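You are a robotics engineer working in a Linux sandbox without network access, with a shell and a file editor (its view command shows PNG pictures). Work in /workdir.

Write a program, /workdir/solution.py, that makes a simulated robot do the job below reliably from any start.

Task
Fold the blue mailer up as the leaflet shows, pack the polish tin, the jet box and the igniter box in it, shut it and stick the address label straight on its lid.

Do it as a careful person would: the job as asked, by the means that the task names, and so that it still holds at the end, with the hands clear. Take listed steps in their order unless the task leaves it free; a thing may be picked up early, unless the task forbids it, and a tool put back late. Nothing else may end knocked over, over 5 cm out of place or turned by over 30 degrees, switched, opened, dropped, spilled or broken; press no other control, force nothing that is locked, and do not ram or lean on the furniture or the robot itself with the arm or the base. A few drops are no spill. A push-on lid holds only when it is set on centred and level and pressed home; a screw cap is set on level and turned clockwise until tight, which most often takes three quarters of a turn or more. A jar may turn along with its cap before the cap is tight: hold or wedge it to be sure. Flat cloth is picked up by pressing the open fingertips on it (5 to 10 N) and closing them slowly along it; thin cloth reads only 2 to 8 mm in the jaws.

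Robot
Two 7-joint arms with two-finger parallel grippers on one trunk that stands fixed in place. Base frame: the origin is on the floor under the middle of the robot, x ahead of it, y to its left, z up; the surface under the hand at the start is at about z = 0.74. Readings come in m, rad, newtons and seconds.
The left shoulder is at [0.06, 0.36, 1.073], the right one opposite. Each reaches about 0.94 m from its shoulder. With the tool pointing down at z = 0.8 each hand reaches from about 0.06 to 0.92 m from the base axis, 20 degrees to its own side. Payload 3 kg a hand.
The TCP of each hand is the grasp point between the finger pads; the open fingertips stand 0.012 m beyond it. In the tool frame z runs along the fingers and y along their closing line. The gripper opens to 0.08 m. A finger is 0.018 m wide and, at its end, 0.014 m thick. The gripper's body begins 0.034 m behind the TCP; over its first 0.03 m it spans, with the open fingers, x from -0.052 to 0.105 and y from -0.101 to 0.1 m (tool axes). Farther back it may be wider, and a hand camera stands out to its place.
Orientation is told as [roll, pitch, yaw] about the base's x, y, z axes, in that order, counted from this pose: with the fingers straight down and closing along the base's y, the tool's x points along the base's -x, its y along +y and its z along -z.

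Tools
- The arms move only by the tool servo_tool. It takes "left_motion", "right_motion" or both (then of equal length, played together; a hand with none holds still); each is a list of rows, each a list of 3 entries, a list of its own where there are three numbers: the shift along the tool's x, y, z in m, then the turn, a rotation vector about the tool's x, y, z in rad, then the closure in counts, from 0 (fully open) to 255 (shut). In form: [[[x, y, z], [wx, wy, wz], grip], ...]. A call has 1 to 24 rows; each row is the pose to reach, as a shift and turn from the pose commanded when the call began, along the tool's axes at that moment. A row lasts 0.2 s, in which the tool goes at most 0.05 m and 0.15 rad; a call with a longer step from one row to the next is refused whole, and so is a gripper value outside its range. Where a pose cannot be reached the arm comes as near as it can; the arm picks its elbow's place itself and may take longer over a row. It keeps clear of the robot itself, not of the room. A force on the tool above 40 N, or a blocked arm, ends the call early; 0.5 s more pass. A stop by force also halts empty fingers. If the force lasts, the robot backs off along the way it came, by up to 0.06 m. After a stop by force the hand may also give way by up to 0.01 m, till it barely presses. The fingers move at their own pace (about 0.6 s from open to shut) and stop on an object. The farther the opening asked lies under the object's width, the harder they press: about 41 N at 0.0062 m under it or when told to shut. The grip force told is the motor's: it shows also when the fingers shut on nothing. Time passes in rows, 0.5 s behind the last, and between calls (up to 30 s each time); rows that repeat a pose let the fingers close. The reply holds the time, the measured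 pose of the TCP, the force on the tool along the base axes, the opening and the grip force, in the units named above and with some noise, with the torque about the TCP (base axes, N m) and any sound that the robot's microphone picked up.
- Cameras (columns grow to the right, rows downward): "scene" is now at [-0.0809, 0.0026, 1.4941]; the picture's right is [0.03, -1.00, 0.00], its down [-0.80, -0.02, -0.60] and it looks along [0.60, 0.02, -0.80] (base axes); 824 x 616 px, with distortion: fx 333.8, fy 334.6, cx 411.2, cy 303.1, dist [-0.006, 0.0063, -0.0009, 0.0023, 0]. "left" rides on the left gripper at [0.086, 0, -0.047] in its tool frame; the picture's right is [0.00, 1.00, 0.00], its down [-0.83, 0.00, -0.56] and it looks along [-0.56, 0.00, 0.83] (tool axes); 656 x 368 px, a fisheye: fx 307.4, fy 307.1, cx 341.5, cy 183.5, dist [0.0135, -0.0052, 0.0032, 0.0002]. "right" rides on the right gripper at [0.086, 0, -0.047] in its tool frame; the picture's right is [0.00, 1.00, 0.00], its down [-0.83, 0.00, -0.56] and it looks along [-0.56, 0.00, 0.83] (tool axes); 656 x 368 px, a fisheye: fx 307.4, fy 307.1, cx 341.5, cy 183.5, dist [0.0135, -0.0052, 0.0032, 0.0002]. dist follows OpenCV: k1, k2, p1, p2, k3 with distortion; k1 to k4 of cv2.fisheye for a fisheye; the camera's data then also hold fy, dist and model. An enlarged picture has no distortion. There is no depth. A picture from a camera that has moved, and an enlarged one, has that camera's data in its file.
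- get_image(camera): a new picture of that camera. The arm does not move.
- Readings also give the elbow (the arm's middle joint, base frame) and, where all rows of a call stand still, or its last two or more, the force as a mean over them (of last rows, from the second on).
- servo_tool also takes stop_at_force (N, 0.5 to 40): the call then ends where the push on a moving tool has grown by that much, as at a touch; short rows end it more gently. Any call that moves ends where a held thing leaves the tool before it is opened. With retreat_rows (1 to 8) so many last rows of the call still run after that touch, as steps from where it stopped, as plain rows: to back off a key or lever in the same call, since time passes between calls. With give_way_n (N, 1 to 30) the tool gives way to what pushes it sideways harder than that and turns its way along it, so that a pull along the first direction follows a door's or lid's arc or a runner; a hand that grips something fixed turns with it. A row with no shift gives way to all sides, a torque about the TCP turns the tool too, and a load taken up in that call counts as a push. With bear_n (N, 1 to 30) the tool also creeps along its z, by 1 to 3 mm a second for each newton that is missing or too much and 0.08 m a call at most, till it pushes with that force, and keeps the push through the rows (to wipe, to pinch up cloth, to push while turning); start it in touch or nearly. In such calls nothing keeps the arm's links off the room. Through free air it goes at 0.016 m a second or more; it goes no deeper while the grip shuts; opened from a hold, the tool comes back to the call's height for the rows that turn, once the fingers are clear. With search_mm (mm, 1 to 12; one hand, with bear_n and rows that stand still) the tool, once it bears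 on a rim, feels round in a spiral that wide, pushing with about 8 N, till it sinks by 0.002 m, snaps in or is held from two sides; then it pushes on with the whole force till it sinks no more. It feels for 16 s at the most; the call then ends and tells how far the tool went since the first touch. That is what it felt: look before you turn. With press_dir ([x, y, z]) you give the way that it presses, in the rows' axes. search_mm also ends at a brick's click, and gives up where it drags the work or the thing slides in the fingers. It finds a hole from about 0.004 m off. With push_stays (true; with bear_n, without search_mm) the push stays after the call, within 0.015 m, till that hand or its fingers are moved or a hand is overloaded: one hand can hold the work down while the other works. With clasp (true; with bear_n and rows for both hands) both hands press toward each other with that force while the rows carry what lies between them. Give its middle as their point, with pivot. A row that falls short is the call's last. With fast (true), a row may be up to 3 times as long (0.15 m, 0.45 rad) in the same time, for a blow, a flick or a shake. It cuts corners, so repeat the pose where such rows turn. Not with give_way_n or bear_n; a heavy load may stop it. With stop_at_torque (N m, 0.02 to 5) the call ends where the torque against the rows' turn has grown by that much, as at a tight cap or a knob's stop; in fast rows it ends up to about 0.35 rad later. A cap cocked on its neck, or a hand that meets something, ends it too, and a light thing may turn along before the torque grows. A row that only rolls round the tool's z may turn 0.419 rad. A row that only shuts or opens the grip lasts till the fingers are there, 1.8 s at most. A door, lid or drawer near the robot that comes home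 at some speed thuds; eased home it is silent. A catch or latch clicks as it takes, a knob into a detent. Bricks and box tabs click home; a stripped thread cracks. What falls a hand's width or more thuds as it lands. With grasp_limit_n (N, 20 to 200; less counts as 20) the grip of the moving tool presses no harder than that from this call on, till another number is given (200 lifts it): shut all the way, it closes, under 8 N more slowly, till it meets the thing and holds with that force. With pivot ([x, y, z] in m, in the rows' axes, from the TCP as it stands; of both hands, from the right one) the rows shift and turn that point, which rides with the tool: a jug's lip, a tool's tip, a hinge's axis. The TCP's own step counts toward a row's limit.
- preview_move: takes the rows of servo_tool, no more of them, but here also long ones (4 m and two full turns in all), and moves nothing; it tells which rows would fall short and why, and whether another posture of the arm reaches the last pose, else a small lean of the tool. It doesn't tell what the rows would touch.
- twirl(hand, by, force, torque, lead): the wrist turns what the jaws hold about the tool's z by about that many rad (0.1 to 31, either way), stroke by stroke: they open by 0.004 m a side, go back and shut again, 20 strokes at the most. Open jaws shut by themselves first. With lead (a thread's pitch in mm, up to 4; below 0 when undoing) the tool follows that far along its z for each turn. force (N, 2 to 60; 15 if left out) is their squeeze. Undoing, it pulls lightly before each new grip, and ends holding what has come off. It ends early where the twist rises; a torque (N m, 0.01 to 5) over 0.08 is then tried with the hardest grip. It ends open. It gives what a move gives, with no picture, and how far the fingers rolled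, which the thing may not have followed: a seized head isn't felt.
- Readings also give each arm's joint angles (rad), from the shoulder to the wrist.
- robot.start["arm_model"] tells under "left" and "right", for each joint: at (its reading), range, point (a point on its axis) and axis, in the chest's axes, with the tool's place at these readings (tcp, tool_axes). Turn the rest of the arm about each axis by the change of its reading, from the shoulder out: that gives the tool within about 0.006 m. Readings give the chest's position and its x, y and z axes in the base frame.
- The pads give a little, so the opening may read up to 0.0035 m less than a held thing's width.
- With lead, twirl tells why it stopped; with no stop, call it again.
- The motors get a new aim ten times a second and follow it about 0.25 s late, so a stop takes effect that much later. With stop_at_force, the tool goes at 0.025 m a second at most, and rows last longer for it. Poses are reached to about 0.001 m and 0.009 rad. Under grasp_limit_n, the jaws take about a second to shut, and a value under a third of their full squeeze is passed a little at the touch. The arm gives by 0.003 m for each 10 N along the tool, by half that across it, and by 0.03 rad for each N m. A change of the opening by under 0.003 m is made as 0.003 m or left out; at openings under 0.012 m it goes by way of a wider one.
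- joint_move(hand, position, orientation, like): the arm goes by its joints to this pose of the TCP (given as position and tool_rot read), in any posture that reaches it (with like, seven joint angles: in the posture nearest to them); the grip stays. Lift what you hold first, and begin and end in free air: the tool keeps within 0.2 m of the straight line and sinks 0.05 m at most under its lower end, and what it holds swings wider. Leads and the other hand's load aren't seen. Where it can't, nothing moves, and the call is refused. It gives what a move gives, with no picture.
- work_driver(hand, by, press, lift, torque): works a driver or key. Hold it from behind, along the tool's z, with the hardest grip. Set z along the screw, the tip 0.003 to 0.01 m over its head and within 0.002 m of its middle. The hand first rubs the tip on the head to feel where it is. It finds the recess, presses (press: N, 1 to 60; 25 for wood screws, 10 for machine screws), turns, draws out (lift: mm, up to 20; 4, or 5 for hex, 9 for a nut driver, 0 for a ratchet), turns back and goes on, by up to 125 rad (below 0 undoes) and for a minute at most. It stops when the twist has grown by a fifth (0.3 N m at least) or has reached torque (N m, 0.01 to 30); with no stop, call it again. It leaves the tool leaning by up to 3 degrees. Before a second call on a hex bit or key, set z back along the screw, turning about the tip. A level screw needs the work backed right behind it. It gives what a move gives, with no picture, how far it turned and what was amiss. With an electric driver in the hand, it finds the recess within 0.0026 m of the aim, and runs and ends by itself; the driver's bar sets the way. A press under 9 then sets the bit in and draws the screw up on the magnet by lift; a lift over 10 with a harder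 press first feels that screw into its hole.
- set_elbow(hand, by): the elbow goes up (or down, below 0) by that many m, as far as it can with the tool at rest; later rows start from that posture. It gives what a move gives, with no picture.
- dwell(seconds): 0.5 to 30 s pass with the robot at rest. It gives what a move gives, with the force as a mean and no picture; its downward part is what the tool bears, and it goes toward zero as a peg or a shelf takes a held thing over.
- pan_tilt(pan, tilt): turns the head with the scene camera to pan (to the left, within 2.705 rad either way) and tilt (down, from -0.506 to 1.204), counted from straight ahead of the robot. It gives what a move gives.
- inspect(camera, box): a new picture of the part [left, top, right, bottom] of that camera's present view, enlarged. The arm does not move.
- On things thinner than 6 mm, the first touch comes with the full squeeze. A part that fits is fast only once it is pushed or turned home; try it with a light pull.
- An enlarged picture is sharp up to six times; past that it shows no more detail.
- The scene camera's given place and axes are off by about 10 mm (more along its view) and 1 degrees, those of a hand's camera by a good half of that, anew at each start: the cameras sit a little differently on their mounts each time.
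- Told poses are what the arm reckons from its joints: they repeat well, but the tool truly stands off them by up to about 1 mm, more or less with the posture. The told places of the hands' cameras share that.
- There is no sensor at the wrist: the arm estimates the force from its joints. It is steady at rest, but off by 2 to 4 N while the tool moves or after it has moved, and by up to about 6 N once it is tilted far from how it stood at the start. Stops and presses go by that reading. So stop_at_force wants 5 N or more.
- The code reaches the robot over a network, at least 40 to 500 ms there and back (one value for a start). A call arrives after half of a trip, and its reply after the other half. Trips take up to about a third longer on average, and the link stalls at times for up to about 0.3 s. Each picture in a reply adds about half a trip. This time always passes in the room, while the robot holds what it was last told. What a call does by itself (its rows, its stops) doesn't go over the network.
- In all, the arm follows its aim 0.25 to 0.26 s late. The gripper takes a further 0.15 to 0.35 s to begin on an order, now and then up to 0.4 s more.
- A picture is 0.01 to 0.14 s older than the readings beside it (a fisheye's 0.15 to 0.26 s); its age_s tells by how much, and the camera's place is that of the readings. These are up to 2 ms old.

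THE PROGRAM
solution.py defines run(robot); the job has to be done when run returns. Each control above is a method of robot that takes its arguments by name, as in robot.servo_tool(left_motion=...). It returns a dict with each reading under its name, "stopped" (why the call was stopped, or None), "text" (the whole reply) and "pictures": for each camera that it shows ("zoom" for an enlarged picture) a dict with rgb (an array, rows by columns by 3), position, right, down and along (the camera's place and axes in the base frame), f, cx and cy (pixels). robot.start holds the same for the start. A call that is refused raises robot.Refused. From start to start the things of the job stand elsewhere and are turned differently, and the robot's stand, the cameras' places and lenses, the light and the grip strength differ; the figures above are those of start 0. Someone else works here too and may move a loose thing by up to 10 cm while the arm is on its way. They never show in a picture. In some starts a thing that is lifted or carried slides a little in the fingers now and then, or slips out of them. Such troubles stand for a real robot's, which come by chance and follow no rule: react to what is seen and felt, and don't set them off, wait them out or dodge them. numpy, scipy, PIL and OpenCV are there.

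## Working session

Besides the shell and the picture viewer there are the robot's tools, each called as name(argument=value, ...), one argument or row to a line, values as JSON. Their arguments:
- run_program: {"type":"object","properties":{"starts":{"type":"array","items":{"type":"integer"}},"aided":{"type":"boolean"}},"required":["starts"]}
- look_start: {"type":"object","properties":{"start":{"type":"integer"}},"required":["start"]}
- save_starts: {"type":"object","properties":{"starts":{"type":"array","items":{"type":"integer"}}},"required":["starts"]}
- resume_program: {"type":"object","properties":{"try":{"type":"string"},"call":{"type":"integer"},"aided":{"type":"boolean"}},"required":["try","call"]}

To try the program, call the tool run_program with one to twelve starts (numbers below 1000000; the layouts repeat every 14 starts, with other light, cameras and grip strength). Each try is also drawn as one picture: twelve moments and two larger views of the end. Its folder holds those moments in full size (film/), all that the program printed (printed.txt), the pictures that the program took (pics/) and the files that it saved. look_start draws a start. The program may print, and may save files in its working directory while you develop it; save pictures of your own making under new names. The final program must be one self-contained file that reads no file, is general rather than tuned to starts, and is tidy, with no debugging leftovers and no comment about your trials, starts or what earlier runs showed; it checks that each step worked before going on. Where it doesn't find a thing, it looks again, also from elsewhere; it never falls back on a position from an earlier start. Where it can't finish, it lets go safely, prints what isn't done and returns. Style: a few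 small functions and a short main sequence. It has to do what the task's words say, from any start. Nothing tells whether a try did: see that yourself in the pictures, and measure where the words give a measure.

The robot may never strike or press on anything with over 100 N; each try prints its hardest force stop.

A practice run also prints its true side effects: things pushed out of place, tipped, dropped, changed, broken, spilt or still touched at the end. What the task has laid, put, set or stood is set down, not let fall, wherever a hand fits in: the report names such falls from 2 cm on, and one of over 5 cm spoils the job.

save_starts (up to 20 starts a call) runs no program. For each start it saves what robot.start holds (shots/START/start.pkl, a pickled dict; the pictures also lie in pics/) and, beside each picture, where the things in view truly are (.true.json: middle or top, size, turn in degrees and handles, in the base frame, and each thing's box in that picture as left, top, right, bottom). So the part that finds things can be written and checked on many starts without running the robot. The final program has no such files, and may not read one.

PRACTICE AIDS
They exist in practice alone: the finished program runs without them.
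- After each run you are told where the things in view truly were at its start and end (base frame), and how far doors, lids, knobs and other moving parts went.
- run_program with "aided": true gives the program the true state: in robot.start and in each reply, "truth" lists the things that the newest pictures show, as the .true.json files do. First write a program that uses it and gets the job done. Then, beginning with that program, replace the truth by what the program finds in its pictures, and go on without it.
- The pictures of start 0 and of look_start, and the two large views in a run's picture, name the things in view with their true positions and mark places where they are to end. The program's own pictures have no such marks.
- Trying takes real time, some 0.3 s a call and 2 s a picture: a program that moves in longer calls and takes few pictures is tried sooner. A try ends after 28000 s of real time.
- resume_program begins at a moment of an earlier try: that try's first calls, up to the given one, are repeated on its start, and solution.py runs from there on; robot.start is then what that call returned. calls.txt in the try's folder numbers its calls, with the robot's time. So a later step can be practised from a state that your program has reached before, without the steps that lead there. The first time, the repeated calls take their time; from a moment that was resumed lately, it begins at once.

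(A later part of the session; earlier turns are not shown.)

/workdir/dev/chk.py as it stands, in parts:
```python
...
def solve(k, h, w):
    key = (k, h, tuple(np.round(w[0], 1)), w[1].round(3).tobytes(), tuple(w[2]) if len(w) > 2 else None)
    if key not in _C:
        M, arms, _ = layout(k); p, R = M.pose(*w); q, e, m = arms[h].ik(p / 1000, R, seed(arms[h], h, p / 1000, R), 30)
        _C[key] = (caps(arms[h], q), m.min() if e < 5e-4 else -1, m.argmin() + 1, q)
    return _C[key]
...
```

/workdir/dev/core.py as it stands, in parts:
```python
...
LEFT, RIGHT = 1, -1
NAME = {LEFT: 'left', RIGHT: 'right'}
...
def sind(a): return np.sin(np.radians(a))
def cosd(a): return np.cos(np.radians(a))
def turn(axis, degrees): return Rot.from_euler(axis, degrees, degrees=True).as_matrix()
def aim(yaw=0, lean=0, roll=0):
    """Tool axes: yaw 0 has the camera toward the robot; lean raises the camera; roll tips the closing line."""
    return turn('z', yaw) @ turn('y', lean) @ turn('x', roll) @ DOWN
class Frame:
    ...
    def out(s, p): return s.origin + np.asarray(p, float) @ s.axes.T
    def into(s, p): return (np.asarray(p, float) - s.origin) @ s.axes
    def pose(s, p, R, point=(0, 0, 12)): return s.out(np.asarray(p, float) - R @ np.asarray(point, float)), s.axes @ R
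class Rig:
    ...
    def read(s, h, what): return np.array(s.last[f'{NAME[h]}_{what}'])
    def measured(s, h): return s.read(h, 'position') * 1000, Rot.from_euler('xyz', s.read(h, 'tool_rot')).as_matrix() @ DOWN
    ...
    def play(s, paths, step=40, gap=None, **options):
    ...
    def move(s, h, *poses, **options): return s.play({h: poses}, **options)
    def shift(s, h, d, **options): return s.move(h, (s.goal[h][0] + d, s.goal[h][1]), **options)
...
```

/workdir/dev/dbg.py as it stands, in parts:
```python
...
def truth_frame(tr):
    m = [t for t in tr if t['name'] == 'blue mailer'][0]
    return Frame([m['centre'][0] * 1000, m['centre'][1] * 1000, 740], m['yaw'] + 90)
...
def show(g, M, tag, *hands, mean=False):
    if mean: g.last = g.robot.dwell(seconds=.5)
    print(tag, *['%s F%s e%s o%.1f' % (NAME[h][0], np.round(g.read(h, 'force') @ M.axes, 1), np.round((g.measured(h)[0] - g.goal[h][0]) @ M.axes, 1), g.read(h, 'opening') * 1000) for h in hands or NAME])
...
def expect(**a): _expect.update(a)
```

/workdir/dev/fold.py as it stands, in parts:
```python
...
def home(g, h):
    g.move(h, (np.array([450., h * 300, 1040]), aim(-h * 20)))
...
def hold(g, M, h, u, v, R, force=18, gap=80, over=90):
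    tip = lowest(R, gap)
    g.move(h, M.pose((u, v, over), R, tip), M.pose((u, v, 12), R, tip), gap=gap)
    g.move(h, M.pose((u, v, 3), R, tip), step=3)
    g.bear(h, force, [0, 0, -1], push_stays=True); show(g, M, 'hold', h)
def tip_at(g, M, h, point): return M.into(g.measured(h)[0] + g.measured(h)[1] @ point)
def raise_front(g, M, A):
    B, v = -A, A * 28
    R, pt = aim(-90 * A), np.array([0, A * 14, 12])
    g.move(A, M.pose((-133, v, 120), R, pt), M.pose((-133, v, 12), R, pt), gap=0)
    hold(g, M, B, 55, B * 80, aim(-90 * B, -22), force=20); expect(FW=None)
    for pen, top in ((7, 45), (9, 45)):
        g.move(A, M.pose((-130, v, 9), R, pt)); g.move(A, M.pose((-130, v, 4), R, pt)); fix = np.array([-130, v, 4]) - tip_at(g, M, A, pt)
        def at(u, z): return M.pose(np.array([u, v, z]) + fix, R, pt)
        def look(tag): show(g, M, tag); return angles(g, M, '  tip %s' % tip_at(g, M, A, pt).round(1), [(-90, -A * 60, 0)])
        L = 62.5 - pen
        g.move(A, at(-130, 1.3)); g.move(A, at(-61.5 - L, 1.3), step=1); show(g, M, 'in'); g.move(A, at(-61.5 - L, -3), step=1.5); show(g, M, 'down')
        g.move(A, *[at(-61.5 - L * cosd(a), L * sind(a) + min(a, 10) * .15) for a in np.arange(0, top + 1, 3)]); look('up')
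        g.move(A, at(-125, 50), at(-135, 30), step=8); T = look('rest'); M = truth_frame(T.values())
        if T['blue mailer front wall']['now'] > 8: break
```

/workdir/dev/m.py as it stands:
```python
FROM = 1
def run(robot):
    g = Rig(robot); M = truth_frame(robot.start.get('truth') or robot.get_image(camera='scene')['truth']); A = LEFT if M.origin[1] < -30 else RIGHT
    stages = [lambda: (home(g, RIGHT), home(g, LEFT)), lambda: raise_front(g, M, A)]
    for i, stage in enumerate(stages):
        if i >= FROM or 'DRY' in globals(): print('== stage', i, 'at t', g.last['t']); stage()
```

```bash
cd /workdir; cat dev/geo.py | head -70; cat dev/chk.py | head -60; cat dev/dry.py; ls pics | head
```

```text
"""Local geometry model: hand, arm, mailer; distances and drawing (mm, mailer frame)."""
import numpy as np, cv2, pickle, itertools
from scipy.spatial.transform import Rotation as Rot
from scipy.spatial import ConvexHull
def box(x, y, z): return np.array(list(itertools.product(x, y, z)), float)
def ring(r, z, n=12, c=(0, 0)): return np.array([[c[0] + r * np.cos(a), c[1] + r * np.sin(a), k] for a in np.arange(n) * 2 * np.pi / n for k in z])
def hand_parts(o):
    P = {}
    for s, n in ((1, '+'), (-1, '-')):
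        y = lambda a, b: (s * (o / 2 + a), s * (o / 2 + b))
        P['pad' + n] = box((-9, 9), y(0, 14), (-8, 12))
        P['shank' + n] = np.vstack([box((-9, 9), y(8, 15), (-8,)), box((-10.5, 10.5), y(12, 26), (-26, -36))])
    P['body'] = np.vstack([box((-18, 18), (-94, 94), (-34,)), box((-20, 20), (-101, 101), (-42,)), box((-30, 30), (-92, 92), (-88, -100)), box((-20, 20), (-100, 100), (-100,))])
    P['block'] = box((-53, -30), (-16, 16), (-50, -90))
    c, a, d = np.array([86, 0, -47.]), np.array([-.56, 0, .83]), np.array([-.83, 0, -.56])
    P['cam'] = np.array([c + i * a + j * d + [0, k, 0] for i in (-28, -2) for j in (-12, 12) for k in (-12, 12)])
    P['stalk'] = np.vstack([box((28,), (-6, 6), (-98, -86)), box((90,), (-6, 6), (-74, -62))])
    P['wrist'] = ring(45, (-112, -200))
    P['knob'] = box((-28, 24), (-88, -30), (-110, -160))
    P['plug'] = box((-12, 12), (40, 100), (-100, -135))
    return P
def pan(pts): return np.array(pts, float)
EAR = [(0, -28.5), (4, -29.5), (53, -29.5), (56, -26.5), (56, 15), (32, 27), (0, 28.5)]
def panels(A):
    """A: angles in degrees by name. Returns name -> (origin, axes, 2D polygon (t away from the hinge, w along it))."""
    g = lambda n: np.radians(A.get(n, 0)); out = {}
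    def child(par, at, d, ang, name, poly):
        o, X = par; e = X @ np.array([d[0], d[1], 0.]); n = X[:, 2]; w = np.cross(n, e)
        Y = np.column_stack([e * np.cos(ang) + n * np.sin(ang), w, n * np.cos(ang) - e * np.sin(ang)])
        f = (o + X @ np.array([at[0], at[1], 0.]), Y); out[name] = (*f, pan(poly)); return f
    rect = lambda t, w: [(0, -w), (t, -w), (t, w), (0, w)]
    base = (np.array([0, 0, 1.5]), np.eye(3)); out['base'] = (*base, pan([(-61.5, -98), (61.5, -98), (61.5, 98), (-61.5, 98)]))
    fw = child(base, (-61.5, 0), (-1, 0), g('FW'), 'FW', rect(62.5, 96.5)); bw = child(base, (61.5, 0), (1, 0), g('BW'), 'BW', rect(63, 96.5))
    lid = child(bw, (63, 0), (1, 0), g('lid'), 'lid', rect(119.6, 88.5))
    child(lid, (119.6, 0), (1, 0), g('TF'), 'TF', [(0, -83), (40, -83), (51, -76), (56, -62), (56, 62), (51, 76), (40, 83), (0, 83)])
    for s, n in ((1, 'L'), (-1, 'R')):
        child(fw, (32.2, -s * 95), (0, -s), g(n + 'FE'), n + 'FE', [(t, s * w) for t, w in EAR])
        child(bw, (32.2, s * 95), (0, s), g(n + 'BE'), n + 'BE', [(t, -s * w) for t, w in EAR])
        child(lid, (0, s * 87), (0, s), g(n + 'LW'), n + 'LW', [(t, -s * w) for t, w in [(0, 3), (10, 4), (20, 10), (37, 28), (53, 54), (53, 96), (0, 115)]])
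        ow = child(base, (0, s * 98.3), (0, s), g(n + 'OW'), n + 'OW', rect(63.1, 63.5))
        wt = child(ow, (63.1, 0), (1, 0), g(n + 'WT'), n + 'WT', rect(6.8, 59.5))
        child(wt, (6.8, 0), (1, 0), g(n + 'IW'), n + 'IW', [(0, -59.5), (62, -57), (65, -45), (65, 45), (62, 57), (0, 59.5)])
    return out
def solids(A): return {n: np.array([o + X @ [t, w, k] for t, w in P for k in (-1.5, 1.5)]) for n, (o, X, P) in panels(A).items()}
def place(parts, p, R): return {n: v @ R.T + p for n, v in parts.items()}
_dirs = np.random.default_rng(0).normal(size=(150, 3)); _dirs /= np.linalg.norm(_dirs, axis=1)[:, None]
def dist(a, b):
    """signed distance of two convex point sets"""
    ca, cb = a.mean(0), b.mean(0); D = (a[:, None] - b[None]).reshape(-1, 3)
    lo = (D @ _dirs.T).min(0).max()
    if lo > 25: return lo
    return ConvexHull(D, qhull_options='QJ').equations[:, 3].max()
def clear(H, S, limit=6, skip=()):
    r = []
    for n, a in H.items():
        if a[:, 2].min() < limit and not n.startswith('pad'): r.append((round(a[:, 2].min(), 1), n, 'table'))
        for m, b in S.items():
            if (n[:3], m) in skip: continue
            d = dist(a, b)
            if d < limit: r.append((round(d, 1), n, m))
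    return sorted(r)
def draw(groups, view, size=420, span=520, centre=(0, 0, 90)):
    az, el = np.radians(view); f = np.array([np.cos(el) * np.cos(az), np.cos(el) * np.sin(az), -np.sin(el)]); r = np.array([np.sin(az), -np.cos(az), 0]); dn = np.cross(f, r)
    im = np.full((size, size, 3), 255, np.uint8); Z = np.full((size, size), 1e9); yy, xx = np.mgrid[:size, :size]
    for G, col in groups:
        for v in G.values():
            q = (v - centre) @ np.column_stack([r, dn, f]) * size / span + [size / 2, size / 2, 0]; h = ConvexHull(q, qhull_options='QJ')
            for s, e in zip(h.simplices, h.equations):
                if e[2] > -1e-3: continue
                m = np.zeros((size, size), np.uint8); cv2.fillConvexPoly(m, np.round(q[s, :2]).astype(np.int32), 1); m = m > 0
"""Local checks: reach, arm-arm clearance, hand vs card."""
import sys; sys.path.insert(0, '/workdir/dev')
from ik import *
import geo
exec(open('/workdir/dev/core.py').read()); exec(open('/workdir/dev/dbg.py').read())
def seg(a, b, c, d):
    s = np.linspace(0, 1, 14)[:, None]; P, Q = a + (b - a) * s, c + (d - c) * s
    return np.linalg.norm(P[:, None] - Q[None], axis=2).min()
def caps(arm, q):
    x, R, P, A = arm.fk(q); x = x * 1000; P = P * 1000; z, y = R[:, 2], R[:, 1]
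    A[4] *= np.sign(A[4] @ (P[5] - P[3])); A[5] *= np.sign(arm.A[5] @ np.cross([0, 0, 1], arm.P[6] - arm.P[5])) * -np.sign(arm.P[0][1])
    return {'hand': (x - 68 * z - 72 * y, x - 68 * z + 72 * y, 33), 'l7': (x - 130 * z, x - 240 * z, 47), 'l6': (x - 207 * z, P[5], 48), 'w': (P[5] - 20 * A[5], P[5] + 65 * A[5], 48),
            'fore': (P[5] + 55 * A[5], P[5] - 190 * A[4] + 40 * A[5], 40), 'fore2': (P[5] - 200 * A[4], P[3], 62)}
_L = {}
def layout(k):
    if k not in _L:
        s, T = load(k); _L[k] = (truth_frame(T.values()), {h: Arm(s, NAME[h]) for h in NAME}, T)
    return _L[k]
def seed(arm, h, p, R):
    q = arm.q0.copy(); d = p[:2] - arm.P[0][:2]; az = np.arctan2(d[1], d[0]); yaw = np.degrees(np.arctan2(-R[1, 0], -R[0, 0]))
    mid = arm.lim[6].mean(); j7 = (-h * (az - np.radians(yaw)) - mid + np.pi) % (2 * np.pi) - np.pi + mid
    return np.array([-h * az, .2, 0, 2.0, 0, 1.0, np.clip(j7, *arm.lim[6])])
def check(tag, poses, angles=None, gaps={}, layouts=(0, 4, 8, 10, 13, 1), limit=5, skip=()):
    """poses: hand -> (tip uvh, R, point)"""
    worst = (9, None); near = (999,); bad = []
    for k in layouts:
        M, arms, _ = layout(k); C = {}
        for h, w in poses.items():
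            p, R = M.pose(*w); q, e, m = arms[h].ik(p / 1000, R, seed(arms[h], h, p / 1000, R)); C[h] = caps(arms[h], q)
            if e > 5e-4: bad.append(f'{NAME[h][0]}{k}')
            elif m.min() < worst[0]: worst = (round(m.min(), 2), f'{NAME[h][0]}{k}j{m.argmin() + 1}')
        if len(C) == 2: near = min(near, min((round(seg(*a[:2], *b[:2]) - a[2] - b[2]), k, n, m) for n, a in C[LEFT].items() for m, b in C[RIGHT].items()))
    F = Frame([0, 0, 0], 0); H = {h: geo.place(geo.hand_parts(gaps.get(h, 0)), *F.pose(*w)) for h, w in poses.items()}; hits = []
    if angles is not None:
        S = geo.solids(angles)
        for h in H: hits += [(NAME[h][0], float(d), a, b) for d, a, b in geo.clear(H[h], S, limit, skip) if not (a[:3] == 'pad' and abs(d) < .3)]
    if len(H) == 2: hits += [('lr', float(d), a, b) for d, a, b in geo.clear(H[LEFT], H[RIGHT], limit) if b != 'table']
    print(tag, 'UNREACH ' + ','.join(bad) if bad else '', 'margin %s %s' % worst, near if len(near) > 1 else '', ' '.join('%s:%s/%s=%.0f' % (h, a, b, d) for h, d, a, b in hits))
    return H
def picture(scenes, views=((0, 35), (90, 5), (0, 89.9)), size=330):
    rows = [np.hstack([geo.draw([(geo.solids(A), (90, 140, 220))] + [(G, (235, 235, 225) if h == LEFT else (240, 200, 170)) for h, G in H.items()], v, size) for v in views]) for H, A in scenes]
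    cv2.imwrite('/workdir/a.png', np.vstack(rows)[..., ::-1])
_C = {}
def solve(k, h, w):
    key = (k, h, tuple(np.round(w[0], 1)), w[1].round(3).tobytes(), tuple(w[2]) if len(w) > 2 else None)
    if key not in _C:
        M, arms, _ = layout(k); p, R = M.pose(*w); q, e, m = arms[h].ik(p / 1000, R, seed(arms[h], h, p / 1000, R), 30)
        _C[key] = (caps(arms[h], q), m.min() if e < 5e-4 else -1, m.argmin() + 1, q)
    return _C[key]
def score(poses, layouts):
    mm, dd = 9, 999
    for k in layouts:
        S = {h: solve(k, h, w) for h, w in poses.items()}; mm = min(mm, *[s[1] for s in S.values()])
        if len(S) == 2: dd = min(dd, min(seg(*a[:2], *b[:2]) - a[2] - b[2] for a in S[LEFT][0].values() for b in S[RIGHT][0].values()))
    return round(mm, 2), round(dd)
"""Kinematic dry run of solution.py on saved starts: python3 dev/dry.py [layouts] ; reports tight spots by source line."""
import sys, io, contextlib, inspect as insp
sys.path.insert(0, '/workdir/dev')
exec(open('/workdir/dev/chk.py').read())
from multiprocessing import Pool
KIDS = {'FW': ['LFE', 'RFE'], 'BW': ['LBE', 'RBE', 'lid'], 'lid': ['TF', 'LLW', 'RLW'], 'LOW': ['LWT'], 'LWT': ['LIW'], 'ROW': ['RWT'], 'RWT': ['RIW']}
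def hidden(A):
    out = [n for n, a in A.items() if a is None]
    for n in out: out += KIDS.get(n, [])
    return out
class Fake:
    Refused = RuntimeError
    def __init__(s, k, env):
        s.k, s.env = k, env; st, T = load(k); s.T = list(T.values()); s.start = dict(st, truth=s.T); s.M, s.arms, _ = layout(k)
        s.q = {h: s.arms[h].q0.copy() for h in NAME}; s.cmd = {h: Rig(s).goal[h] for h in NAME}; s.gap = {h: 80 for h in NAME}; s.bad = {}; s.done = dict(s.cmd); s.rows = 0; s.calls = 0; s.trace = []
    def reply(s):
        r = dict(s.start, text='head pan')
        for h, n in NAME.items():
            p, R = s.cmd[h]; r[n + '_position'] = list(p / 1000); r[n + '_tool_rot'] = list(Rot.from_matrix(R @ DOWN).as_euler('xyz')); r[n + '_opening'] = s.gap[h] / 1000; r[n + '_joint angles'] = list(s.q[h])
        r['pictures'] = dict(s.start['pictures'], zoom=s.start['pictures']['scene']); return r
    def flag(s, kind, value, note=''):
        if (s.where, kind) not in s.bad or value < s.bad[s.where, kind][0]: s.bad[s.where, kind] = (value, note)
    def servo_tool(s, left_motion=None, right_motion=None, **o):
        F = [f for f in insp.stack(0) if f.filename == 'sol' and not isinstance(f.frame.f_locals.get('s', f.frame.f_locals.get('self')), s.env['Rig'])]
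        s.where = '>'.join(f'{f.function}:{f.lineno}' for f in F[::-1][1:][-3:]) or f'run:{F[0].lineno}'
        rows = {h: m for h, m in ((LEFT, left_motion), (RIGHT, right_motion)) if m}; base = dict(s.cmd); n = len(next(iter(rows.values()))); s.calls += 1; s.rows += n
        for i in range(n):
            moved = False
            for h, m in rows.items():
                p0, R0 = base[h]; s.cmd[h] = p, R = p0 + R0 @ m[i][0] * 1000, R0 @ Rot.from_rotvec(m[i][1]).as_matrix(); s.gap[h] = 80 * (1 - m[i][2] / 255)
                if np.linalg.norm(p - s.done[h][0]) + 300 * np.linalg.norm(R - s.done[h][1]) > (14 if i < n - 1 else 1):
                    s.q[h], e, mg = s.arms[h].ik(p / 1000, R, s.q[h], 12); s.done[h] = p, R; moved = True
                    if e > 1e-3: s.flag(NAME[h][0] + ' UNREACH', -round(e * 1000), f'j{mg.argmin() + 1}')
                    elif mg.min() < .25: s.flag(NAME[h][0] + ' joint', round(mg.min(), 2), f'j{mg.argmin() + 1}')
            if not moved: continue
            C = {h: caps(s.arms[h], s.q[h]) for h in NAME}
            d = min((round(seg(*a[:2], *b[:2]) - a[2] - b[2]), n1 + '/' + n2) for n1, a in C[LEFT].items() for n2, b in C[RIGHT].items())
            if d[0] < 22: s.flag('arms', *d)
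            H = {h: geo.place(geo.hand_parts(s.gap[h]), s.M.into(s.cmd[h][0]), s.M.axes.T @ s.cmd[h][1]) for h in NAME}
            if d[0] < 70:
                for dd, a, b in geo.clear(H[LEFT], H[RIGHT], 8):
                    if b != 'table': s.flag('hands', round(dd), a + '/' + b)
            A = s.env['_expect']; S = {n: v for n, v in geo.solids({k: v or 0 for k, v in A.items()}).items() if n not in hidden(A)}
            for h in rows:
                if s.cmd[h][0][2] < 1150:
                    for dd, a, b in geo.clear({n: v for n, v in H[h].items() if n[:3] != 'pad'}, S, 3): s.flag(f'{NAME[h][0]} {a}/{b}', round(dd))
        if s.k == SHOW[0]: s.trace.append((s.where, {h: geo.place(geo.hand_parts(s.gap[h]), s.M.into(s.cmd[h][0]), s.M.axes.T @ s.cmd[h][1]) for h in NAME}, {k: v or 0 for k, v in s.env['_expect'].items()}))
        return s.reply()
    def __getattr__(s, name): return lambda **o: s.reply()
SHOW = [0]
def one(k):
    env = {'DRY': True}; exec(compile(open('/workdir/solution.py').read(), 'sol', 'exec'), env); f = Fake(k, env)
    with contextlib.redirect_stdout(io.StringIO()): env['run'](f)
    return f.bad, f.calls, f.rows
if __name__ == '__main__':
    ks = [int(a) for a in sys.argv[1:]] or [0, 1, 4, 8, 10, 11, 13]
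    with Pool(2) as P: res = P.map(one, ks)
    agg = {}
    for k, (bad, c, r) in zip(ks, res):
        for key, (v, note) in bad.items(): agg.setdefault(key, []).append((v, k, note))
    for (where, kind), L in agg.items():
        L.sort(); print(where, kind, L[0][0], L[0][2], 'in', ','.join(str(k) for _, k, _ in L))
    print('calls, rows', res[0][1:])
```

```bash
cd /workdir; cat > /tmp/t.py <<'E'
exec(open('/workdir/dev/chk.py').read())
for h in (LEFT,RIGHT):
  for u,z in ((240,0),(214,99),(0,170),(-114,47)):
    for roll in (0,-10,-20) if u>200 else (0,):
        R=turn('y',roll)@aim(-90*h)
        print(NAME[h],u,z,roll,[float(round(solve(k,h,((u,h*100,z),R,(0,-h*14,12)))[1],2)) for k in range(14)])
print((turn('y',-10)@aim(-90))[:,2])
E
python3 /tmp/t.py
```

```text
left 240 0 0 [0.95, -1.0, 0.62, 0.71, 0.59, 0.87, 0.37, 0.86, 0.79, 0.53, 0.95, 0.64, 0.94, -1.0]
left 240 0 -10 [0.89, 0.48, 0.71, 0.78, 0.7, 0.91, 0.57, 0.91, 0.84, 0.65, 0.87, 0.72, 0.88, 0.52]
left 240 0 -20 [0.66, 0.58, 0.76, 0.81, 0.74, 0.69, 0.64, 0.71, 0.86, 0.7, 0.61, 0.76, 0.62, 0.61]
left 214 99 0 [1.09, 0.65, 0.9, 0.98, 0.88, 1.13, 0.75, 1.12, 1.04, 0.83, 1.07, 0.91, 1.09, 0.7]
left 214 99 -10 [0.96, 0.79, 0.98, 1.04, 0.97, 1.06, 0.86, 1.07, 1.1, 0.93, 0.94, 0.98, 0.95, 0.83]
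left 214 99 -20 [0.79, 0.86, 0.98, 0.94, 0.93, 0.8, 0.93, 0.83, 0.99, 0.98, 0.74, 1.02, 0.75, 0.9]
left 0 170 0 [0.44, 1.03, 0.79, 0.73, 0.73, 0.5, 0.91, 0.53, 0.77, 0.83, 0.37, 0.85, 0.39, 0.93]
left -114 47 0 [0.19, 0.72, 0.48, 0.44, 0.37, 0.19, 0.56, 0.24, 0.56, 0.49, 0.08, 0.58, 0.09, 0.57]
right 240 0 0 [0.82, 0.76, 0.84, 0.84, 0.61, 0.92, -1.0, 0.82, 0.92, 0.61, 0.82, 0.59, 0.79, -1.0]
right 240 0 -10 [0.87, 0.82, 0.89, 0.89, 0.7, 0.94, 0.48, 0.88, 0.71, 0.7, 0.87, 0.69, 0.84, 0.46]
right 240 0 -20 [0.76, 0.77, 0.73, 0.73, 0.74, 0.71, 0.58, 0.76, 0.43, 0.74, 0.8, 0.74, 0.82, 0.57]
right 214 99 0 [1.08, 1.02, 1.1, 1.1, 0.88, 1.15, 0.65, 1.08, 0.78, 0.89, 1.08, 0.88, 1.04, 0.64]
right 214 99 -10 [1.1, 1.09, 1.08, 1.08, 0.96, 1.02, 0.8, 1.1, 0.65, 0.97, 1.12, 0.97, 1.1, 0.79]
right 214 99 -20 [0.86, 0.86, 0.84, 0.83, 1.0, 0.85, 0.87, 0.87, 0.56, 0.98, 0.91, 0.94, 0.93, 0.86]
right 0 170 0 [0.59, 0.6, 0.55, 0.54, 0.91, 0.53, 0.98, 0.6, 0.12, 0.81, 0.65, 0.75, 0.68, 1.0]
right -114 47 0 [0.3, 0.27, 0.25, 0.24, 0.66, 0.3, 0.62, 0.32, -1.0, 0.49, 0.41, 0.39, 0.43, 0.65]
[ 0.17364818  0.         -0.98480775]
```

```bash
cd /workdir
python3 - <<'E'
s=open('dev/fold.py').read()
s=s[:s.index('def tip_at')]+'''def tip_at(g, M, h, point): return M.into(g.measured(h)[0] + g.measured(h)[1] @ point)
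def swing(hinge, out, radius, angle): return np.array([*(np.array(hinge) + np.array(out) * radius * cosd(angle)), radius * sind(angle)])
def lift_edge(g, M, h, hinge, out, length, R, point, squeeze, top, pace=3, untilt=0):
    """Push a fingertip against the edge of a flat panel and swing the panel up by friction."""
    outside = swing(hinge, out, length + 7, 0)
    g.move(h, M.pose(outside + [0, 0, 10], R, point)); g.move(h, M.pose(outside + [0, 0, 4], R, point))
    fix = outside + [0, 0, 4] - tip_at(g, M, h, point)
    at = lambda p, R=R: M.pose(p + fix, R, point)
    g.move(h, at(outside + [0, 0, 1.3]))
    g.move(h, at(swing(hinge, out, length - 1.6 * squeeze, 0) + [0, 0, 1.3]), step=1); show(g, M, 'in', h)
    found = (tip_at(g, M, h, point)[:2] - hinge) @ out - length; print('edge found at', found)
    hinge = hinge + found * np.array(out)
    g.move(h, at(swing(hinge, out, length - squeeze, 0) + [0, 0, -3]), step=1.5); show(g, M, 'down', h)
    angles, a = [], 0
    while a < top: angles.append(a); a += np.degrees(min(pace + a / 2, 3 * pace) / length)
    g.move(h, *[at(swing(hinge, out, length - squeeze, a) + [0, 0, min(a, 10) * .15], turn('y', untilt * min(a / 30, 1)) @ R) for a in angles + [top]]); show(g, M, 'up')
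def look(g, M, tag, spots=((-70, 0, 20), (110, 0, 60))):
    T = angles(g, M, tag, spots)
    return truth_frame(T.values()) if 'blue mailer' in T else M
def raise_front(g, M, A):
    B, v = -A, A * 28
    R, pt = aim(-90 * A), np.array([0, A * 14, 12])
    g.move(A, M.pose((-133, v, 120), R, pt), M.pose((-133, v, 12), R, pt), gap=0)
    hold(g, M, B, 55, B * 80, aim(-90 * B, -22), force=20); expect(FW=None)
    lift_edge(g, M, A, np.array([-61.5, v]), (-1, 0), 62.5, R, pt, 4.2, 72)
    g.move(A, M.pose((-125, v, 60), R, pt), step=10); expect(FW=35)
    g.shift(B, [0, 0, 15]); g.play({A: [M.pose((-60, A * 150, 160), R)], B: [M.pose((30, B * 130, 160), aim(-90 * B))]})
def raise_back(g, M, A):
    B, v = -A, A * 100
    R, pt = turn('y', -10) @ aim(-90 * A), np.array([0, -A * 14, 12])
    g.move(A, M.pose((250, v, 120), R, pt), M.pose((250, v, 14), R, pt), gap=0)
    g.move(B, M.pose((0, B * 60, 160), aim(0)))
    hold(g, M, B, -8, B * 20, aim(0), force=15); expect(BW=None)
    lift_edge(g, M, A, np.array([61.5, v]), (1, 0), 176.5, R, pt, 2.2, 85, pace=4, untilt=10)
    look(g, M, 'up')
    g.move(A, M.pose((150, v, 185), aim(-90 * A), pt), M.pose((230, v, 150), aim(-90 * A), pt), step=15); expect(BW=42)
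'''
open('dev/fold.py','w').write(s)
open('dev/m.py','w').write('''FROM, TO = 1, 2
def run(robot):
    g = Rig(robot); M = truth_frame(robot.start.get('truth') or robot.get_image(camera='scene')['truth']); A = LEFT if M.origin[1] < -30 else RIGHT
    stages = [lambda: (home(g, RIGHT), home(g, LEFT)), lambda: raise_front(g, M, A), lambda: raise_back(g, M, A)]
    for i, stage in enumerate(stages[:TO + 1]):
        if i >= FROM or 'DRY' in globals(): print('== stage', i, 'at t', g.last['t']); stage(); M = look(g, M, 'after')
''')
E
./mk dev/fold.py dev/m.py; python3 dev/dry.py 2>&1 | tail -18
```

```text
<lambda>:154>raise_front:137 r joint 0.24 j4 in 0
<lambda>:154>raise_front:138>hold:112 r joint 0.21 j4 in 8
<lambda>:154>raise_front:141 r joint 0.13 j4 in 8
<lambda>:154>raise_back:146 r joint 0.11 j4 in 8
<lambda>:154>raise_back:147>hold:112 r joint 0.12 j4 in 8
<lambda>:154>raise_back:147>hold:113 r joint 0.22 j4 in 8
calls, rows (28, 191)
```

resume_program(
  try="031_start0",
  call=2,
  aided=true,
)

```text
start 0: the program ran to its end; ended at 54 s after 33 calls; force stops 0; side effects: kit box is still touched; picture: runs/046_start0/film.png
truly, at the start (base frame, m): blue mailer middle [0.424, 0.026, 0.741], turned -85.0 degrees; polish tin middle [0.383, 0.353, 0.757], turned -48.0 degrees; blue mailer inside top [0.428, 0.027, 0.743], turned -85.0 degrees; jet box middle [0.42, 0.427, 0.757], turned 4.0 degrees; igniter box middle [0.484, 0.385, 0.757], turned -91.0 degrees; address label middle [0.516, -0.352, 0.815], turned -70.0 degrees; spares board middle [0.492, 0.386, 0.744], turned -87.0 degrees; blue mailer back wall middle [0.517, 0.034, 0.741], turned to -0.0 degrees (shut 90.0, open 0.0); blue mailer right back ear middle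 [0.526, -0.088, 0.741], turned to 0.0 degrees (shut 90.0, open 0.0); blue mailer right outer wall middle [0.435, -0.103, 0.741], turned to 0.0 degrees (shut 90.0, open 0.0); blue mailer right wall top middle [0.438, -0.138, 0.741], turned to 0.0 degrees (shut 90.0, open 0.0); blue mailer right lid wing middle [0.618, -0.069, 0.741], turned to 0.0 degrees (shut 90.0, open 0.0); blue mailer lid middle [0.608, 0.041, 0.741], turned to -0.0 degrees (shut 90.0, open 0.0); blue mailer right inner wall middle [0.44, -0.172, 0.741], turned to 0.0 degrees (shut 90.0, open 0.0); blue mailer front wall middle [0.332, 0.019, 0.741], turned to 0.0 degrees (shut 90.0, open 0.0); blue mailer right front ear middle [0.343, -0.103, 0.741], turned to -0.0 degrees (shut 90.0, open 0.0)
truly, at the end (base frame, m): blue mailer middle [0.428, 0.026, 0.741], turned -85.0 degrees; polish tin middle [0.383, 0.353, 0.757], turned -48.0 degrees; blue mailer inside top [0.432, 0.026, 0.743], turned -85.0 degrees; jet box middle [0.42, 0.427, 0.757], turned 4.0 degrees; igniter box middle [0.484, 0.385, 0.757], turned -91.0 degrees; address label middle [0.516, -0.352, 0.815], turned -70.0 degrees; blue mailer front wall middle [0.341, 0.018, 0.759], turned to 33.6 degrees (shut 90.0, open 0.0); blue mailer back wall middle [0.52, 0.034, 0.748], turned to 11.7 degrees (shut 90.0, open 0.0); blue mailer left outer wall middle [0.416, 0.155, 0.742], turned to 0.1 degrees (shut 90.0, open 0.0); blue mailer left front ear middle [0.33, 0.14, 0.758], turned to 0.0 degrees (shut 90.0, open 0.0); blue mailer left back ear middle [0.507, 0.156, 0.748], turned to 0.1 degrees (shut 90.0, open 0.0); blue mailer left wall top middle [0.413, 0.19, 0.742], turned to -0.0 degrees (shut 90.0, open 0.0); blue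 mailer right outer wall middle [0.44, -0.104, 0.742], turned to 0.1 degrees (shut 90.0, open 0.0); blue mailer right lid wing middle [0.62, -0.068, 0.765], turned to 1.2 degrees (shut 90.0, open 0.0); blue mailer tuck flap middle [0.696, 0.05, 0.779], turned to 0.0 degrees (shut 90.0, open 0.0); blue mailer right front ear middle [0.353, -0.104, 0.758], turned to 0.0 degrees (shut 90.0, open 0.0)
truly, parts that move: blue mailer back wall turns from 90 (shut) to 0 (open) degrees: -0 at the start, -0 to 11.7 on the way, 11.7 at the end; blue mailer right back ear turns from 90 (shut) to 0 (open) degrees: 0 at the start, 0 to 0 on the way, 0 at the end; blue mailer right outer wall turns from 90 (shut) to 0 (open) degrees: 0 at the start, 0 to 0.1 on the way, 0.1 at the end; blue mailer right wall top turns from 90 (shut) to 0 (open) degrees: 0 at the start, 0 to 0 on the way, -0 at the end; blue mailer right lid wing turns from 90 (shut) to 0 (open) degrees: 0 at the start, 0 to 1.2 on the way, 1.2 at the end; blue mailer lid turns from 90 (shut) to 0 (open) degrees: -0 at the start, -0 to -0 on the way, -0 at the end; blue mailer right inner wall turns from 90 (shut) to 0 (open) degrees: 0 at the start, 0 to 0 on the way, -0 at the end; blue mailer front wall turns from 90 (shut) to 0 (open) degrees: 0 at the start, 0 to 71.6 on the way, 33.6 at the end
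== stage 1 at t 3.7
hold l F[-5.6  0.6 19.3] e[0. 0. 0.] o80.0
in r F[-8.8 -1.3  2.3] e[-3.1 -0.2  1.4] o0.0
edge found at -3.418951793015424
down r F[-15.4  -4.6  14.8] e[-3.6  0.   5. ] o0.0
up l F[ 0.2  0.6 18.7] e[2.5 0.6 0. ] o80.0 r F[-5.7 -1.2  3.5] e[-0.6  0.3  1.8] o0.0
after [ 4. -0.  2.] y0 t0 FW=33.6
== stage 2 at t 27.1
hold l F[-4.   3.  15.2] e[0. 0. 0.] o80.0
in r F[ 4.5 -0.6  1.1] e[ 1.7 -0.4  1.2] o0.0
edge found at -2.377312734552362
down r F[ 5.9 -1.2  5.4] e[ 2.4 -0.2  4.9] o0.0
up l F[-3.7  0.5 14.5] e[-0.  -0.3  0. ] o80.0 r F[ 1.3 -0.  -0.5] e[ 0.2 -0.2  1.1] o0.0
up [0. 0. 1.] y0 t0 BW=11.7 FW=33.6
after [0. 0. 1.] y0 t0 BW=11.7 FW=33.6 RLW=1.2
```

```bash
cd /workdir; cut -c1-60 runs/046_start0/calls.txt | tr '\n' ';' | cut -c1-1500; ./mont 046 'film/*.png' 3 520 6,7,8,9,10,11
```

```text
1 2.2 s servo_tool;2 3.7 s servo_tool;3 7.0 s servo_tool;4 9.8 s servo_tool;5 10.9 s servo_tool;6 13.1 s servo_tool;7 13.9 s servo_tool;8 14.6 s servo_tool;9 15.4 s servo_tool;10 18.8 s servo_tool;11 19.9 s servo_tool;12 22.9 s servo_tool;13 24.6 s servo_tool;14 25.4 s servo_tool;15 27.1 s servo_tool;16 27.1 s get_image;17 27.2 s inspect;18 27.3 s inspect;19 30.3 s servo_tool;20 33.3 s servo_tool;21 34.9 s servo_tool;22 36.0 s servo_tool;23 38.2 s servo_tool;24 38.9 s servo_tool;25 39.7 s servo_tool;26 40.5 s servo_tool;27 43.2 s servo_tool;28 44.4 s servo_tool;29 49.8 s servo_tool;30 50.9 s servo_tool;31 51.0 s inspect;32 51.1 s inspect;33 54.1 s servo_tool;34 54.1 s inspect;35 54.4 s inspect;
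runs/046_start0 6 (1560, 650)
```

View /workdir/a.png

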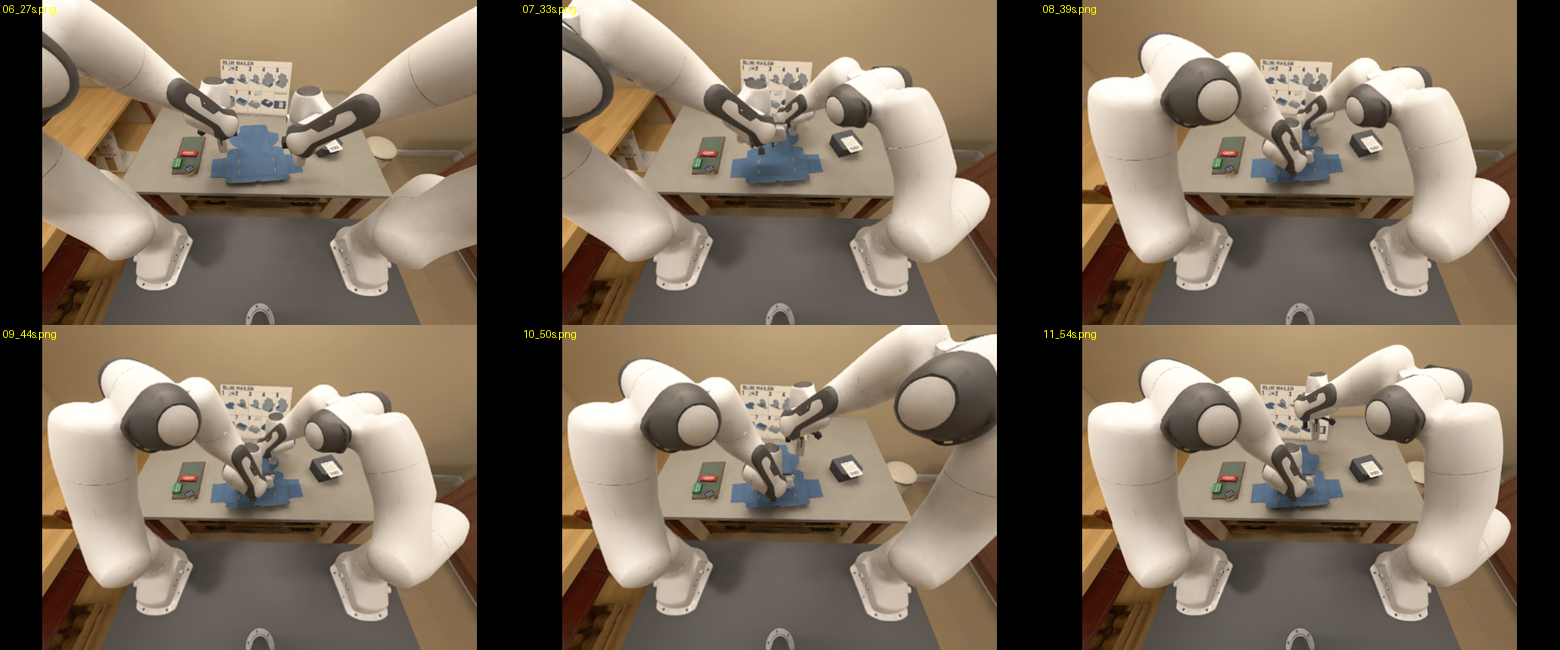

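```bash
cd /workdir; python3 - <<'E'
s=open('dev/fold.py').read()
s=s.replace('''    g.move(h, *[at(swing(hinge, out, length - squeeze, a) + [0, 0, min(a, 10) * .15], turn('y', untilt * min(a / 30, 1)) @ R) for a in angles + [top]]); show(g, M, 'up')
''','''    path = [at(swing(hinge, out, length - squeeze, a) + [0, 0, min(a, 10) * .15], turn('y', untilt * min(a / 30, 1)) @ R) for a in angles + [top]]
    for i in range(0, len(path), SPLIT):
        g.move(h, *path[i:i + SPLIT]); t = tip_at(g, M, h, point); x = (t[:2] - hinge) @ out; a = np.degrees(np.arctan2(t[2], x)); F = g.read(h, 'force') @ M.axes; f = F[:2] @ out
        print('  at %.0f deg r-L %.1f N %.1f P %.1f Fv %.1f' % (a, np.hypot(x, t[2]) - length, f * cosd(a) + F[2] * sind(a), f * sind(a) - F[2] * cosd(a), F[:2] @ [-out[1], out[0]]))
        if SPLIT < 9: angles_(g, M, '    ', [(110, -70, 60)])
angles_ = angles; SPLIT = 4
''').replace("R, pt, 2.2, 85","R, pt, 3.2, 85")
open('dev/fold.py','w').write(s)
E
sed -i 's/^FROM, TO = .*/FROM, TO = 2, 2/' dev/m.py; ./mk dev/fold.py dev/m.py
```

```text
(no output)
```

resume_program(
  try="046_start0",
  call=15,
  aided=true,
)

```text
start 0: the program ran to its end; ended at 58 s after 30 calls; force stops 0; side effects: kit box is still touched; picture: runs/047_start0/film.png
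truly, at the start (base frame, m): blue mailer middle [0.424, 0.026, 0.741], turned -85.0 degrees; polish tin middle [0.383, 0.353, 0.757], turned -48.0 degrees; blue mailer inside top [0.428, 0.027, 0.743], turned -85.0 degrees; jet box middle [0.42, 0.427, 0.757], turned 4.0 degrees; igniter box middle [0.484, 0.385, 0.757], turned -91.0 degrees; address label middle [0.516, -0.352, 0.815], turned -70.0 degrees; spares board middle [0.492, 0.386, 0.744], turned -87.0 degrees; blue mailer back wall middle [0.517, 0.034, 0.741], turned to -0.0 degrees (shut 90.0, open 0.0); blue mailer right back ear middle [0.526, -0.088, 0.741], turned to 0.0 degrees (shut 90.0, open 0.0); blue mailer right outer wall middle [0.435, -0.103, 0.741], turned to 0.0 degrees (shut 90.0, open 0.0); blue mailer right wall top middle [0.438, -0.138, 0.741], turned to 0.0 degrees (shut 90.0, open 0.0); blue mailer right lid wing middle [0.618, -0.069, 0.741], turned to 0.0 degrees (shut 90.0, open 0.0); blue mailer lid middle [0.608, 0.041, 0.741], turned to -0.0 degrees (shut 90.0, open 0.0); blue mailer right inner wall middle [0.44, -0.172, 0.741], turned to 0.0 degrees (shut 90.0, open 0.0); blue mailer front wall middle [0.332, 0.019, 0.741], turned to 0.0 degrees (shut 90.0, open 0.0); blue mailer right front ear middle [0.343, -0.103, 0.741], turned to -0.0 degrees (shut 90.0, open 0.0)
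truly, at the end (base frame, m): blue mailer middle [0.427, 0.026, 0.741], turned -85.0 degrees; polish tin middle [0.383, 0.353, 0.757], turned -48.0 degrees; blue mailer inside top [0.431, 0.026, 0.743], turned -85.0 degrees; jet box middle [0.42, 0.427, 0.757], turned 4.0 degrees; igniter box middle [0.484, 0.385, 0.757], turned -91.0 degrees; address label middle [0.516, -0.352, 0.815], turned -70.0 degrees; blue mailer front wall middle [0.34, 0.018, 0.759], turned to 33.6 degrees (shut 90.0, open 0.0); blue mailer back wall middle [0.52, 0.034, 0.748], turned to 12.5 degrees (shut 90.0, open 0.0); blue mailer left outer wall middle [0.416, 0.155, 0.741], turned to 0.0 degrees (shut 90.0, open 0.0); blue mailer left front ear middle [0.33, 0.14, 0.758], turned to 0.0 degrees (shut 90.0, open 0.0); blue mailer left back ear middle [0.507, 0.156, 0.748], turned to 0.1 degrees (shut 90.0, open 0.0); blue mailer left wall top middle [0.413, 0.19, 0.742], turned to -0.0 degrees (shut 90.0, open 0.0); blue mailer right lid wing middle [0.619, -0.068, 0.767], turned to 1.2 degrees (shut 90.0, open 0.0); blue mailer right outer wall middle [0.439, -0.104, 0.741], turned to 0.0 degrees (shut 90.0, open 0.0); blue mailer tuck flap middle [0.695, 0.05, 0.782], turned to -0.8 degrees (shut 90.0, open 0.0); blue mailer right front ear middle [0.352, -0.104, 0.758], turned to 0.0 degrees (shut 90.0, open 0.0)
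truly, parts that move: blue mailer back wall turns from 90 (shut) to 0 (open) degrees: -0 at the start, -0 to 37.4 on the way, 12.5 at the end; blue mailer right back ear turns from 90 (shut) to 0 (open) degrees: 0 at the start, 0 to 0 on the way, 0 at the end; blue mailer right outer wall turns from 90 (shut) to 0 (open) degrees: 0 at the start, 0 to 0 on the way, 0 at the end; blue mailer right wall top turns from 90 (shut) to 0 (open) degrees: 0 at the start, 0 to 0 on the way, -0 at the end; blue mailer right lid wing turns from 90 (shut) to 0 (open) degrees: 0 at the start, 0 to 3.8 on the way, 1.2 at the end; blue mailer lid turns from 90 (shut) to 0 (open) degrees: -0 at the start, -0 to 13.2 on the way, 13.1 at the end; blue mailer right inner wall turns from 90 (shut) to 0 (open) degrees: 0 at the start, 0 to 0 on the way, -0 at the end; blue mailer front wall turns from 90 (shut) to 0 (open) degrees: 0 at the start, 0 to 71.6 on the way, 33.6 at the end
== stage 2 at t 27.1
hold l F[-5.1  3.  15.3] e[0. 0. 0.] o80.0
in r F[ 5.3 -0.1 -1.1] e[1.7 1.1 1.4] o0.0
edge found at -3.170555308419978
down r F[ 6.3 -0.5  3.4] e[2.4 1.  5. ] o0.0
  at 5 deg r-L -0.6 N 4.6 P 1.0 Fv -2.3
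     [-1.  0.  1.] y0 t0 BW=3.1 FW=33.6 lid=2.5 RLW=2.2
  at 15 deg r-L -0.9 N 3.9 P 1.9 Fv -1.5
     [-1.  0.  1.] y0 t0 BW=9.9 FW=33.6 lid=8.1 RLW=3.8
  at 31 deg r-L -1.5 N 3.6 P 2.4 Fv -1.5
     [-1.  0.  1.] y0 t0 BW=21.8 FW=33.6 lid=13.2 RLW=3.8
  at 46 deg r-L -1.5 N 3.9 P 2.8 Fv -2.1
     [-1.  0.  1.] y0 t0 BW=37.4 FW=33.6 lid=13.1 RLW=3.8
  at 62 deg r-L -2.6 N 0.5 P 0.5 Fv -1.2
     [-1.  0.  1.] y0 t0 BW=12.5 FW=33.6 RLW=1.2
  at 77 deg r-L -2.5 N 0.8 P 2.2 Fv -1.3
     [-1.  0.  1.] y0 t0 BW=12.5 FW=33.6 RLW=1.2
  at 85 deg r-L -2.1 N 0.9 P 0.9 Fv -0.1
     [-1.  0.  1.] y0 t0 BW=12.5 FW=33.6
up [-1.  0.  1.] y0 t0 BW=12.5 FW=33.6
after [-1.  0.  1.] y0 t0 BW=12.5 FW=33.6 RLW=1.2 TF=-0.8
```

```bash
cd /workdir
python3 - <<'E'
s=open('dev/fold.py').read()
s=s[:s.index('def tip_at')]+'''def tip_at(g, M, h, point): return M.into(g.measured(h)[0] + g.measured(h)[1] @ point)
def swing(hinge, out, radius, angle): return np.array([*(np.array(hinge) + np.array(out) * radius * cosd(angle)), radius * sind(angle)])
def trace(g, M, h, path, hinge, out, point, split=99, spots=[(110, -70, 60)]):
    for i in range(0, len(path), split):
        g.move(h, *path[i:i + split]); t = tip_at(g, M, h, point); x = (t[:2] - hinge) @ out; a = np.degrees(np.arctan2(t[2], x)); F = g.read(h, 'force') @ M.axes; f = F[:2] @ out
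        tag = '  at %.0f r %.1f N %.1f P %.1f Fv %.1f' % (a, np.hypot(x, t[2]), f * cosd(a) + F[2] * sind(a), f * sind(a) - F[2] * cosd(a), F[:2] @ [-out[1], out[0]])
        angles(g, M, tag, spots) if split < 99 else print(tag)
def lift_edge(g, M, h, hinge, out, length, R, point, squeeze, top, pace=3):
    """Push a fingertip against the edge of a flat panel and swing the panel up by friction."""
    outside = swing(hinge, out, length + 7, 0)
    g.move(h, M.pose(outside + [0, 0, 10], R, point)); g.move(h, M.pose(outside + [0, 0, 4], R, point))
    fix = outside + [0, 0, 4] - tip_at(g, M, h, point)
    at = lambda p: M.pose(p + fix, R, point)
    g.move(h, at(outside + [0, 0, 1.3]))
    g.move(h, at(swing(hinge, out, length - 1.6 * squeeze, 0) + [0, 0, 1.3]), step=1); show(g, M, 'in', h)
    found = (tip_at(g, M, h, point)[:2] - hinge) @ out - length; print('edge found at', found)
    hinge = hinge + found * np.array(out)
    g.move(h, at(swing(hinge, out, length - squeeze, 0) + [0, 0, -3]), step=1.5); show(g, M, 'down', h)
    angles, a = [], 0
    while a < top: angles.append(a); a += np.degrees(min(pace + a / 2, 3 * pace) / length)
    trace(g, M, h, [at(swing(hinge, out, length - squeeze, a) + [0, 0, min(a, 10) * .15]) for a in angles + [top]], hinge, out, point)
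def look(g, M, tag, spots=((-70, 0, 20), (110, 0, 60))):
    T = angles(g, M, tag, spots)
    return truth_frame(T.values()) if 'blue mailer' in T else M
def raise_front(g, M, A):
    B, v = -A, A * 28
    R, pt = aim(-90 * A), np.array([0, A * 14, 12])
    g.move(A, M.pose((-133, v, 120), R, pt), M.pose((-133, v, 12), R, pt), gap=0)
    hold(g, M, B, 55, B * 80, aim(-90 * B, -22), force=20); expect(FW=None)
    lift_edge(g, M, A, np.array([-61.5, v]), (-1, 0), 62.5, R, pt, 4.2, 72)
    g.move(A, M.pose((-125, v, 60), R, pt), step=10); expect(FW=35)
    g.shift(B, [0, 0, 15]); g.play({A: [M.pose((-60, A * 150, 160), R)], B: [M.pose((30, B * 130, 160), aim(-90 * B))]})
def raise_back(g, M, A):
    B, v = -A, A * 106
    lean = lambda a: turn('y', -a) @ aim(-90 * A)
    pt, ledge, hinge = np.array([0, A * 40, 12]), np.array([0, A * 40, -8]), np.array([61.5, v])
    g.move(A, M.pose((250, v, 120), lean(8), pt), M.pose((250, v, 14), lean(8), pt), gap=80)
    g.move(B, M.pose((-20, B * 60, 160), aim(0)))
    hold(g, M, B, -25, B * 20, aim(0), force=15); expect(BW=None)
    lift_edge(g, M, A, hinge, (1, 0), 174, lean(8), pt, 3.2, 42, pace=4)
    g.move(A, M.pose((215, v, 115), lean(8), pt), M.pose((255, v, 60), lean(18), pt), M.pose((252, v, 4), lean(18), pt)); look(g, M, 'rest')
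    g.move(A, M.pose(swing(hinge, (1, 0), 167, 8), lean(18), ledge), step=5); show(g, M, 'in', A)
    trace(g, M, A, [M.pose(swing(hinge, (1, 0), 167, a), lean(np.interp(a, [20, 60], [18, 0])), ledge) for a in range(11, 99, 4)], hinge, (1, 0), ledge, 4)
    g.move(A, M.pose((110, v, 195), lean(0), ledge), M.pose((160, v, 215), lean(0), ledge), step=15); expect(BW=47)
'''
open('dev/fold.py','w').write(s)
E
./mk dev/fold.py dev/m.py; python3 dev/dry.py 0 6 13 2>&1 | tail -18
```

```text
<lambda>:162>raise_front:142 r joint 0.24 j4 in 0
<lambda>:162>raise_back:155 r shank+/table -6  in 0,6,13
<lambda>:162>raise_back:156 r shank+/table -6  in 0,6,13
<lambda>:162>raise_back:157>trace:119 arms 21 l7/w in 6
calls, rows (35, 207)
```

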